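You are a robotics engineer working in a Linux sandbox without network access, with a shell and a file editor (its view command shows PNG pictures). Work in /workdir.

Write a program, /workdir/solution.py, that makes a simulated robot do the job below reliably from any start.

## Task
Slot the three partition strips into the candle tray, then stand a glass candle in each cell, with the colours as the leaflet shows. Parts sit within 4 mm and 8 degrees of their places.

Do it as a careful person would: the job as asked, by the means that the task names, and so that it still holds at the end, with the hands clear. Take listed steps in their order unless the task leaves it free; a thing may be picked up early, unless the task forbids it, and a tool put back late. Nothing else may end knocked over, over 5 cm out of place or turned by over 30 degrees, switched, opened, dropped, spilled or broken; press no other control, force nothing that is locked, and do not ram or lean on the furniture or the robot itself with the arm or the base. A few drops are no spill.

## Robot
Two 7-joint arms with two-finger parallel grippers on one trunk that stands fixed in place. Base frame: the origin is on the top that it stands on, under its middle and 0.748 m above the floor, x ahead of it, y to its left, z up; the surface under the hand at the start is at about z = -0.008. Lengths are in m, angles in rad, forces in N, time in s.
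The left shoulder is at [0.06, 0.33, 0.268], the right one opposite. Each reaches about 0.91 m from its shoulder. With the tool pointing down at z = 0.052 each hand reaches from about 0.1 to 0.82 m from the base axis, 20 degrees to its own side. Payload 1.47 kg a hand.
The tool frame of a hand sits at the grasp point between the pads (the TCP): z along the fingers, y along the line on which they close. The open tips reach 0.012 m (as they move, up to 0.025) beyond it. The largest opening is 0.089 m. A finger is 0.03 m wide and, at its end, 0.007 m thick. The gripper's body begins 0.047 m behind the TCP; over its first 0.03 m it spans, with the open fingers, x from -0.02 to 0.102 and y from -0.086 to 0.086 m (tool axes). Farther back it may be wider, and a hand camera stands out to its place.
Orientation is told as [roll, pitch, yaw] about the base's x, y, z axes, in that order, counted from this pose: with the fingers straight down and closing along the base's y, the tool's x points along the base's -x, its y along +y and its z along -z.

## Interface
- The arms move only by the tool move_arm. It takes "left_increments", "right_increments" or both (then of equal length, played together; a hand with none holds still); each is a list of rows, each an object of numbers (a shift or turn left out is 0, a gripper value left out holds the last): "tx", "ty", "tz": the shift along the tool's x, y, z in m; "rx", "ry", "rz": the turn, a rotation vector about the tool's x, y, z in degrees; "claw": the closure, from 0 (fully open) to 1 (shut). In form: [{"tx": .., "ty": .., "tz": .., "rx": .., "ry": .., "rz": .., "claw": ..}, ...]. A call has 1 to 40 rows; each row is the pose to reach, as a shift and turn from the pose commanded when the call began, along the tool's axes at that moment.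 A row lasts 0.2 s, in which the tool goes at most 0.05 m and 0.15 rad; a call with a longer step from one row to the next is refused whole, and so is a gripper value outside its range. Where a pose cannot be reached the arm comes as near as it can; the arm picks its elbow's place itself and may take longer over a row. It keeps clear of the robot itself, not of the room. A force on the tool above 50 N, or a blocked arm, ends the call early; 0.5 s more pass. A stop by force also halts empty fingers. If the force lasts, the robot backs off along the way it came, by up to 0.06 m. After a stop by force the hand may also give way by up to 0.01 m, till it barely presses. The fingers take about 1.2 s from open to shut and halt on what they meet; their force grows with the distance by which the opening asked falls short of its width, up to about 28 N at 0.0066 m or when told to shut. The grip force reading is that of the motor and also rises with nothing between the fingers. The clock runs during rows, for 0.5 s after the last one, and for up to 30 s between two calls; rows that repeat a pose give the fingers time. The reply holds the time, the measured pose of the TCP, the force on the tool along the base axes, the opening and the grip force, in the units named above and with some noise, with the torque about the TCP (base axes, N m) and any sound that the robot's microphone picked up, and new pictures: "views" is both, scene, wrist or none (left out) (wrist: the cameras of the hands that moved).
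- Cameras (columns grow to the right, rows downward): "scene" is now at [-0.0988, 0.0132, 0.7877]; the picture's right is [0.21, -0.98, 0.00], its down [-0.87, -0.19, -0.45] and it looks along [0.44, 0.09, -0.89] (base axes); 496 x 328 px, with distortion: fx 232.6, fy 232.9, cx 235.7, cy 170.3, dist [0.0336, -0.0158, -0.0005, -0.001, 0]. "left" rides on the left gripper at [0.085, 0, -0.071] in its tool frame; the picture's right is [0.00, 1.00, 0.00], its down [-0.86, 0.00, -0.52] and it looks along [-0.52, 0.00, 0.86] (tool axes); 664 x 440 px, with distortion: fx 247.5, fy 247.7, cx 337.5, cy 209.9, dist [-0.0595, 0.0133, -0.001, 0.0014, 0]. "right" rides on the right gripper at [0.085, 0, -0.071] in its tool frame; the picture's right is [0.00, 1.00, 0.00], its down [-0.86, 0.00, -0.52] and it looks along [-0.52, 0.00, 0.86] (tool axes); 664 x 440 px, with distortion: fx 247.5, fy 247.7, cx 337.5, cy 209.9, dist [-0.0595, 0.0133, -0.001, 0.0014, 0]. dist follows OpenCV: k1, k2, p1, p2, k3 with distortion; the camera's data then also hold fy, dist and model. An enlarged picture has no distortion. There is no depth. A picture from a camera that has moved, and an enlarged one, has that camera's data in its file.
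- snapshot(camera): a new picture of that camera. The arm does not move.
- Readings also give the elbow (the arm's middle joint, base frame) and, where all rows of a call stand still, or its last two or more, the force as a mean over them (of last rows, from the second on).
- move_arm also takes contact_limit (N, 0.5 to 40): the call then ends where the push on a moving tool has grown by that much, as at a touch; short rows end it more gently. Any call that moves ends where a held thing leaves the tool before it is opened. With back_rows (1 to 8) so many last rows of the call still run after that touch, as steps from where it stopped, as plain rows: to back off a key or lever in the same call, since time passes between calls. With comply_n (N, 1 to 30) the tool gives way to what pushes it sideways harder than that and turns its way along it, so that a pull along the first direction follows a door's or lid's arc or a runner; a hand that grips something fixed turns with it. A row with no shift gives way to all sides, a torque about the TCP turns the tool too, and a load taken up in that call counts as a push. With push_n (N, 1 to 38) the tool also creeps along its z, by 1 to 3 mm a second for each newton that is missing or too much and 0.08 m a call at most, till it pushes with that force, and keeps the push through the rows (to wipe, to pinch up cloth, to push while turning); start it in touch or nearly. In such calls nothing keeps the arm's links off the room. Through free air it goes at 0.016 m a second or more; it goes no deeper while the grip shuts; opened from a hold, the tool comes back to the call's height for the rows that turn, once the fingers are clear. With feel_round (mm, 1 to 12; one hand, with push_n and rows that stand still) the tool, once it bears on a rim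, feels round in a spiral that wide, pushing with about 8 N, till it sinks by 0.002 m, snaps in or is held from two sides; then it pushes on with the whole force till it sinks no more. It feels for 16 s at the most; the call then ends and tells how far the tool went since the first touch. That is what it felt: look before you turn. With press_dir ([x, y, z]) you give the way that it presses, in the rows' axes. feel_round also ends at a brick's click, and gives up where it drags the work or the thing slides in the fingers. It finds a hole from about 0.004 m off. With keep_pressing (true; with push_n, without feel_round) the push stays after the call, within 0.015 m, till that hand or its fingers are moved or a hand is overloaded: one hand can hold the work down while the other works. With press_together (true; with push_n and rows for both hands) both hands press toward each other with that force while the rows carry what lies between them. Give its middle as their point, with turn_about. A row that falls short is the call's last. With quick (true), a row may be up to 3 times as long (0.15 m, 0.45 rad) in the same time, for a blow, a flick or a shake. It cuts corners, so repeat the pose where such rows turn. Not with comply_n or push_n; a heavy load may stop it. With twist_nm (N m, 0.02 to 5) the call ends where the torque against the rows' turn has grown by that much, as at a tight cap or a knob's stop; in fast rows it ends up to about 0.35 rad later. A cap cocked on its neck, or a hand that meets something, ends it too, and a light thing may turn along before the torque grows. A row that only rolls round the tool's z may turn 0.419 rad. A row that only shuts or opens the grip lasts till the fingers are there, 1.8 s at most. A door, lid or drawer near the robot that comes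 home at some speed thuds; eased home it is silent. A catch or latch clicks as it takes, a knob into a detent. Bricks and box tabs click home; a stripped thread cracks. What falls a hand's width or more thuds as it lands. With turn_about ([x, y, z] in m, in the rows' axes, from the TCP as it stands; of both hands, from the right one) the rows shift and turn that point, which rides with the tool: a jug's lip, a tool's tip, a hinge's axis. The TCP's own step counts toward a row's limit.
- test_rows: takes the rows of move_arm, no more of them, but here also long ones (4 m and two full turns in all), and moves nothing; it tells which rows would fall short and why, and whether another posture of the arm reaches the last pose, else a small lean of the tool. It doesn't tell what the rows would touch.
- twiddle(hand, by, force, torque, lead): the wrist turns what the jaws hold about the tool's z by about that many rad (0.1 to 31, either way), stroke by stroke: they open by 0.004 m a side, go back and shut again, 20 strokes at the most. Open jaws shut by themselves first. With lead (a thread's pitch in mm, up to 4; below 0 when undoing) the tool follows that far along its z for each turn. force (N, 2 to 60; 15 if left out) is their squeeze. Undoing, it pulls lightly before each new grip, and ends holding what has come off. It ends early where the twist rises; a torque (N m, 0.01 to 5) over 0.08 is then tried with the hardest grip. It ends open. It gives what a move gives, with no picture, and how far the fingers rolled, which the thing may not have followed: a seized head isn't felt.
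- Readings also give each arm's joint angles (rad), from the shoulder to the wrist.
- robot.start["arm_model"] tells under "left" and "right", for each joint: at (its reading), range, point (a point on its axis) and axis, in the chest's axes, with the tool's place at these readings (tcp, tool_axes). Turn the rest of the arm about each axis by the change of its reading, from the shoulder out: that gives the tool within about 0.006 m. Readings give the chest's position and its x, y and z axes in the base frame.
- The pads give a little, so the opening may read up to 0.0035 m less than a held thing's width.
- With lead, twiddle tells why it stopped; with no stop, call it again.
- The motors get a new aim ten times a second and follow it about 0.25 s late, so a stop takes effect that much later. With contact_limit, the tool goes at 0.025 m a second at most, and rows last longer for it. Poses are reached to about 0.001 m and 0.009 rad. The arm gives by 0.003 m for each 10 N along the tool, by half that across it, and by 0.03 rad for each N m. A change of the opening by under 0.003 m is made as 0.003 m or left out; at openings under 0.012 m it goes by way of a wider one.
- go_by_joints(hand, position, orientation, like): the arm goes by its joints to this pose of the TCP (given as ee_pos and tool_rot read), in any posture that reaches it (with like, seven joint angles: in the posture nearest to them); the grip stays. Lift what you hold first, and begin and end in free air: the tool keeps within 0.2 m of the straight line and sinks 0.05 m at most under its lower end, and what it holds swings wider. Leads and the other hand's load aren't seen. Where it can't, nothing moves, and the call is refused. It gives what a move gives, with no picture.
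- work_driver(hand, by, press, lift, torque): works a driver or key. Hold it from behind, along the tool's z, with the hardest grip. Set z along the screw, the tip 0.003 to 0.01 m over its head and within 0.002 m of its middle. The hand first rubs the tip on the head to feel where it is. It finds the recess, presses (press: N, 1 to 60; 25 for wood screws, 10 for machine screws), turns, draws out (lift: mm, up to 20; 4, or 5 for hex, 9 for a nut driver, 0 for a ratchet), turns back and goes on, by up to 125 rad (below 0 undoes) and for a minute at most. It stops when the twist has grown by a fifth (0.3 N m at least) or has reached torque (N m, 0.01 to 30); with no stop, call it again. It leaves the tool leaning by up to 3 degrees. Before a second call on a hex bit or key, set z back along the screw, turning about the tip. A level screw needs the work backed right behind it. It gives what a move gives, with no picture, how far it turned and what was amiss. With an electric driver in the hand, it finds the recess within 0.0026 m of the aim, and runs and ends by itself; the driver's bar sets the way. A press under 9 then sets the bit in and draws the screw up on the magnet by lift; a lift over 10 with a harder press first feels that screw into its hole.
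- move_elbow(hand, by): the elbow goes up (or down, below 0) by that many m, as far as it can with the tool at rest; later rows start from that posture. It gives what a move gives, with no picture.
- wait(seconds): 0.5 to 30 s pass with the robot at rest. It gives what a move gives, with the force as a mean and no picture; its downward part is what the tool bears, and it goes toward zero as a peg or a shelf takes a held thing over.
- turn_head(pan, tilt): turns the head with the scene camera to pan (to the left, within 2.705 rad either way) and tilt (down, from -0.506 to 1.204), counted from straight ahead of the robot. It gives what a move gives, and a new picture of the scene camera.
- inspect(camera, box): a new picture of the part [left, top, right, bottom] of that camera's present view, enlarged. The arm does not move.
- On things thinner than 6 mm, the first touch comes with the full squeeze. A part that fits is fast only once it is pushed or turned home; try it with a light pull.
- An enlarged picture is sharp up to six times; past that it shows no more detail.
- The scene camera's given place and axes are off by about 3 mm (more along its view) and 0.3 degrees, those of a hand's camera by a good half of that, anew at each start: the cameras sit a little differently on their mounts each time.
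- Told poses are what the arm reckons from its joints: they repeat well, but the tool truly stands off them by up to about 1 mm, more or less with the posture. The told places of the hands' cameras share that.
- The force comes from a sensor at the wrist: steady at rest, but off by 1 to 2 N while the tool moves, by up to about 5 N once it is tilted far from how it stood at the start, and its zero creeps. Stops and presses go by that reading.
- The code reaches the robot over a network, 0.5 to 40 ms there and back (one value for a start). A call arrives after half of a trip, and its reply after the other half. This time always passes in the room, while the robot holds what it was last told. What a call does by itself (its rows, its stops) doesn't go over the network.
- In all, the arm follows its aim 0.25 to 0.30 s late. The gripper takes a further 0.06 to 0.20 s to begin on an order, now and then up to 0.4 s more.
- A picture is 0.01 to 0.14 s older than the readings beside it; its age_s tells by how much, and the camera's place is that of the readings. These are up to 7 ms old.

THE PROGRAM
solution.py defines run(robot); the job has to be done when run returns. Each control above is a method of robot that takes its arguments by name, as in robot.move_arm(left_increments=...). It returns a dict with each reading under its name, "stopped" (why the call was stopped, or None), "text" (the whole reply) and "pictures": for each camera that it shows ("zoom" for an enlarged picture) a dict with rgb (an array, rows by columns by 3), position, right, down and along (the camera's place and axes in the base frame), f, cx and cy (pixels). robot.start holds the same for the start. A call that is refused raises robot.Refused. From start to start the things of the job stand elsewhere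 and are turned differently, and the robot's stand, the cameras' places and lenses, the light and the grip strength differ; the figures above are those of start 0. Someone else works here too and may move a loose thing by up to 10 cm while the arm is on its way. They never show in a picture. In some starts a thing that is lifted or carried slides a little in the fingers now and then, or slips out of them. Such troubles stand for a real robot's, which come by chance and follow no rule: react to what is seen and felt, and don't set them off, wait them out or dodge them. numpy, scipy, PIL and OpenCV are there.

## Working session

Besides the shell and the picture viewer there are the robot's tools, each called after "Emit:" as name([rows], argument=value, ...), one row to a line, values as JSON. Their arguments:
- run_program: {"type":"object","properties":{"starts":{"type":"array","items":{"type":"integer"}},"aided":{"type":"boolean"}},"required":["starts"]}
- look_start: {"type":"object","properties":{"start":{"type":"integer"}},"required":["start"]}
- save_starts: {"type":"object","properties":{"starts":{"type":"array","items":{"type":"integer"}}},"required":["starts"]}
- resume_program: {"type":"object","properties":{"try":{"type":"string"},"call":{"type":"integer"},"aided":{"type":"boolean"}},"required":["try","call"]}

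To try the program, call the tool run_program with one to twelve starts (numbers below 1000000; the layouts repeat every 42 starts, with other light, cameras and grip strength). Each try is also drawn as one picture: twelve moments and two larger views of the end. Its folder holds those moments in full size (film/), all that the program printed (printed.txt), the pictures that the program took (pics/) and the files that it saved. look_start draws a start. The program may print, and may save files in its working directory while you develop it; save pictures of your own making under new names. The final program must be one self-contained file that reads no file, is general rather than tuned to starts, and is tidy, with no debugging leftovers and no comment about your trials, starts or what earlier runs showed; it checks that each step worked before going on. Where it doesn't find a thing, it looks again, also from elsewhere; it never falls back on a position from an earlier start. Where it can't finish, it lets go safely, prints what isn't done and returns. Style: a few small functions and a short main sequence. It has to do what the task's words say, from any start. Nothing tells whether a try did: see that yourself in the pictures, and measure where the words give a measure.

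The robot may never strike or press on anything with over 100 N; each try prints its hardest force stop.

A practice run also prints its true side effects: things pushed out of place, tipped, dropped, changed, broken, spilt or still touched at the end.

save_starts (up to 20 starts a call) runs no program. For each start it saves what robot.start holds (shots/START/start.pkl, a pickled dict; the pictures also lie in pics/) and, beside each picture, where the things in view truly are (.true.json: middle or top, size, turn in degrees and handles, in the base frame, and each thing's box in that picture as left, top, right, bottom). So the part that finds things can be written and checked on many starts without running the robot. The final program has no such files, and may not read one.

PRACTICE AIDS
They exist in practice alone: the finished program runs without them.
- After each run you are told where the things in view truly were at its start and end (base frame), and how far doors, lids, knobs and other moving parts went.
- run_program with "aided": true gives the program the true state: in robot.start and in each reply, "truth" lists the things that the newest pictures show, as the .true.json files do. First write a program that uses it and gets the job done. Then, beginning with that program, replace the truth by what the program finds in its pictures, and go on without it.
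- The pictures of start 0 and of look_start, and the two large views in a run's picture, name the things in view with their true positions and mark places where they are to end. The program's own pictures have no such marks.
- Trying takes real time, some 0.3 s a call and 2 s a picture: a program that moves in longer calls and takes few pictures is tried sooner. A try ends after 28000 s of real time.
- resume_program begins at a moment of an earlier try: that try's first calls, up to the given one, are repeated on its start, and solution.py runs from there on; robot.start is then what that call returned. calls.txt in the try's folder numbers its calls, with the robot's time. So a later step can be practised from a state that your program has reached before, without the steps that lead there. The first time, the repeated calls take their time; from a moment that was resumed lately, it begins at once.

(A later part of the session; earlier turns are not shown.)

View /workdir/view/a.png

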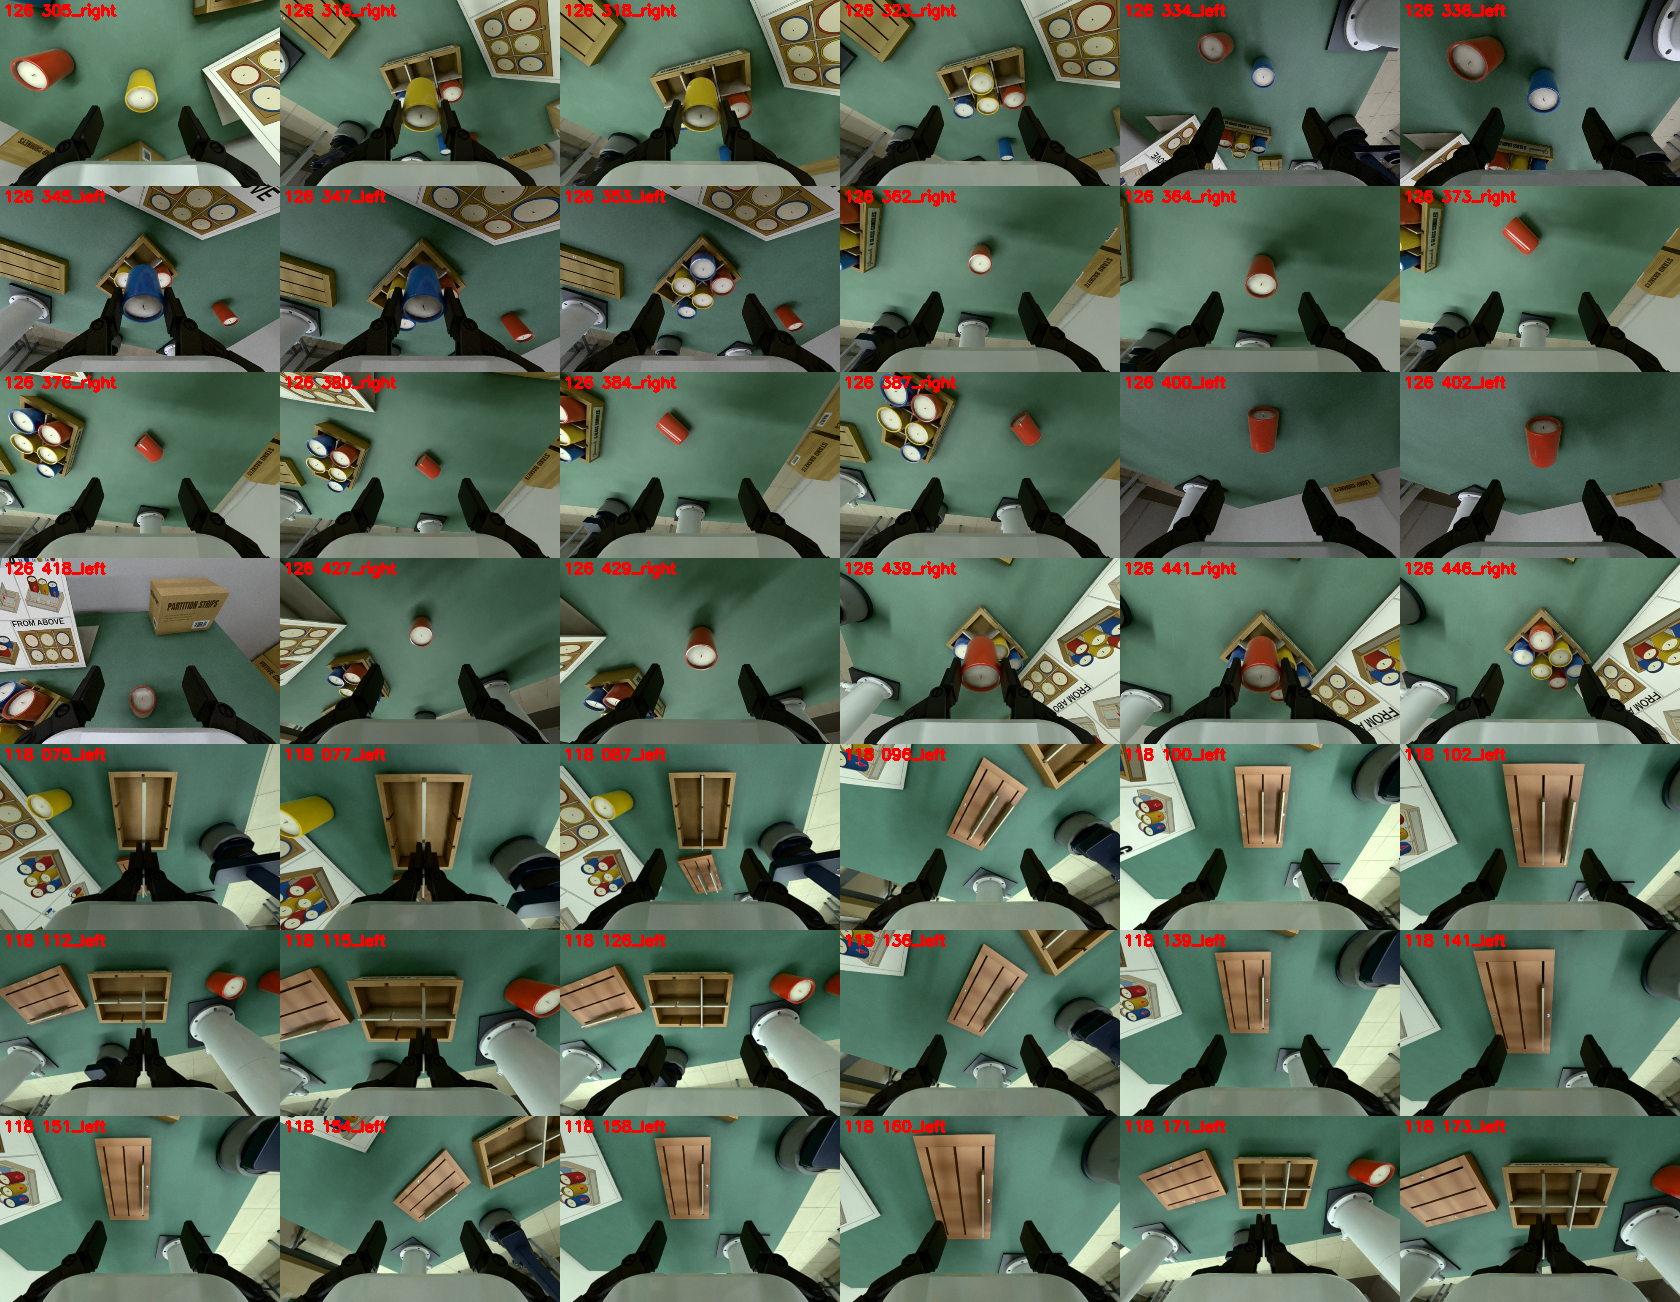

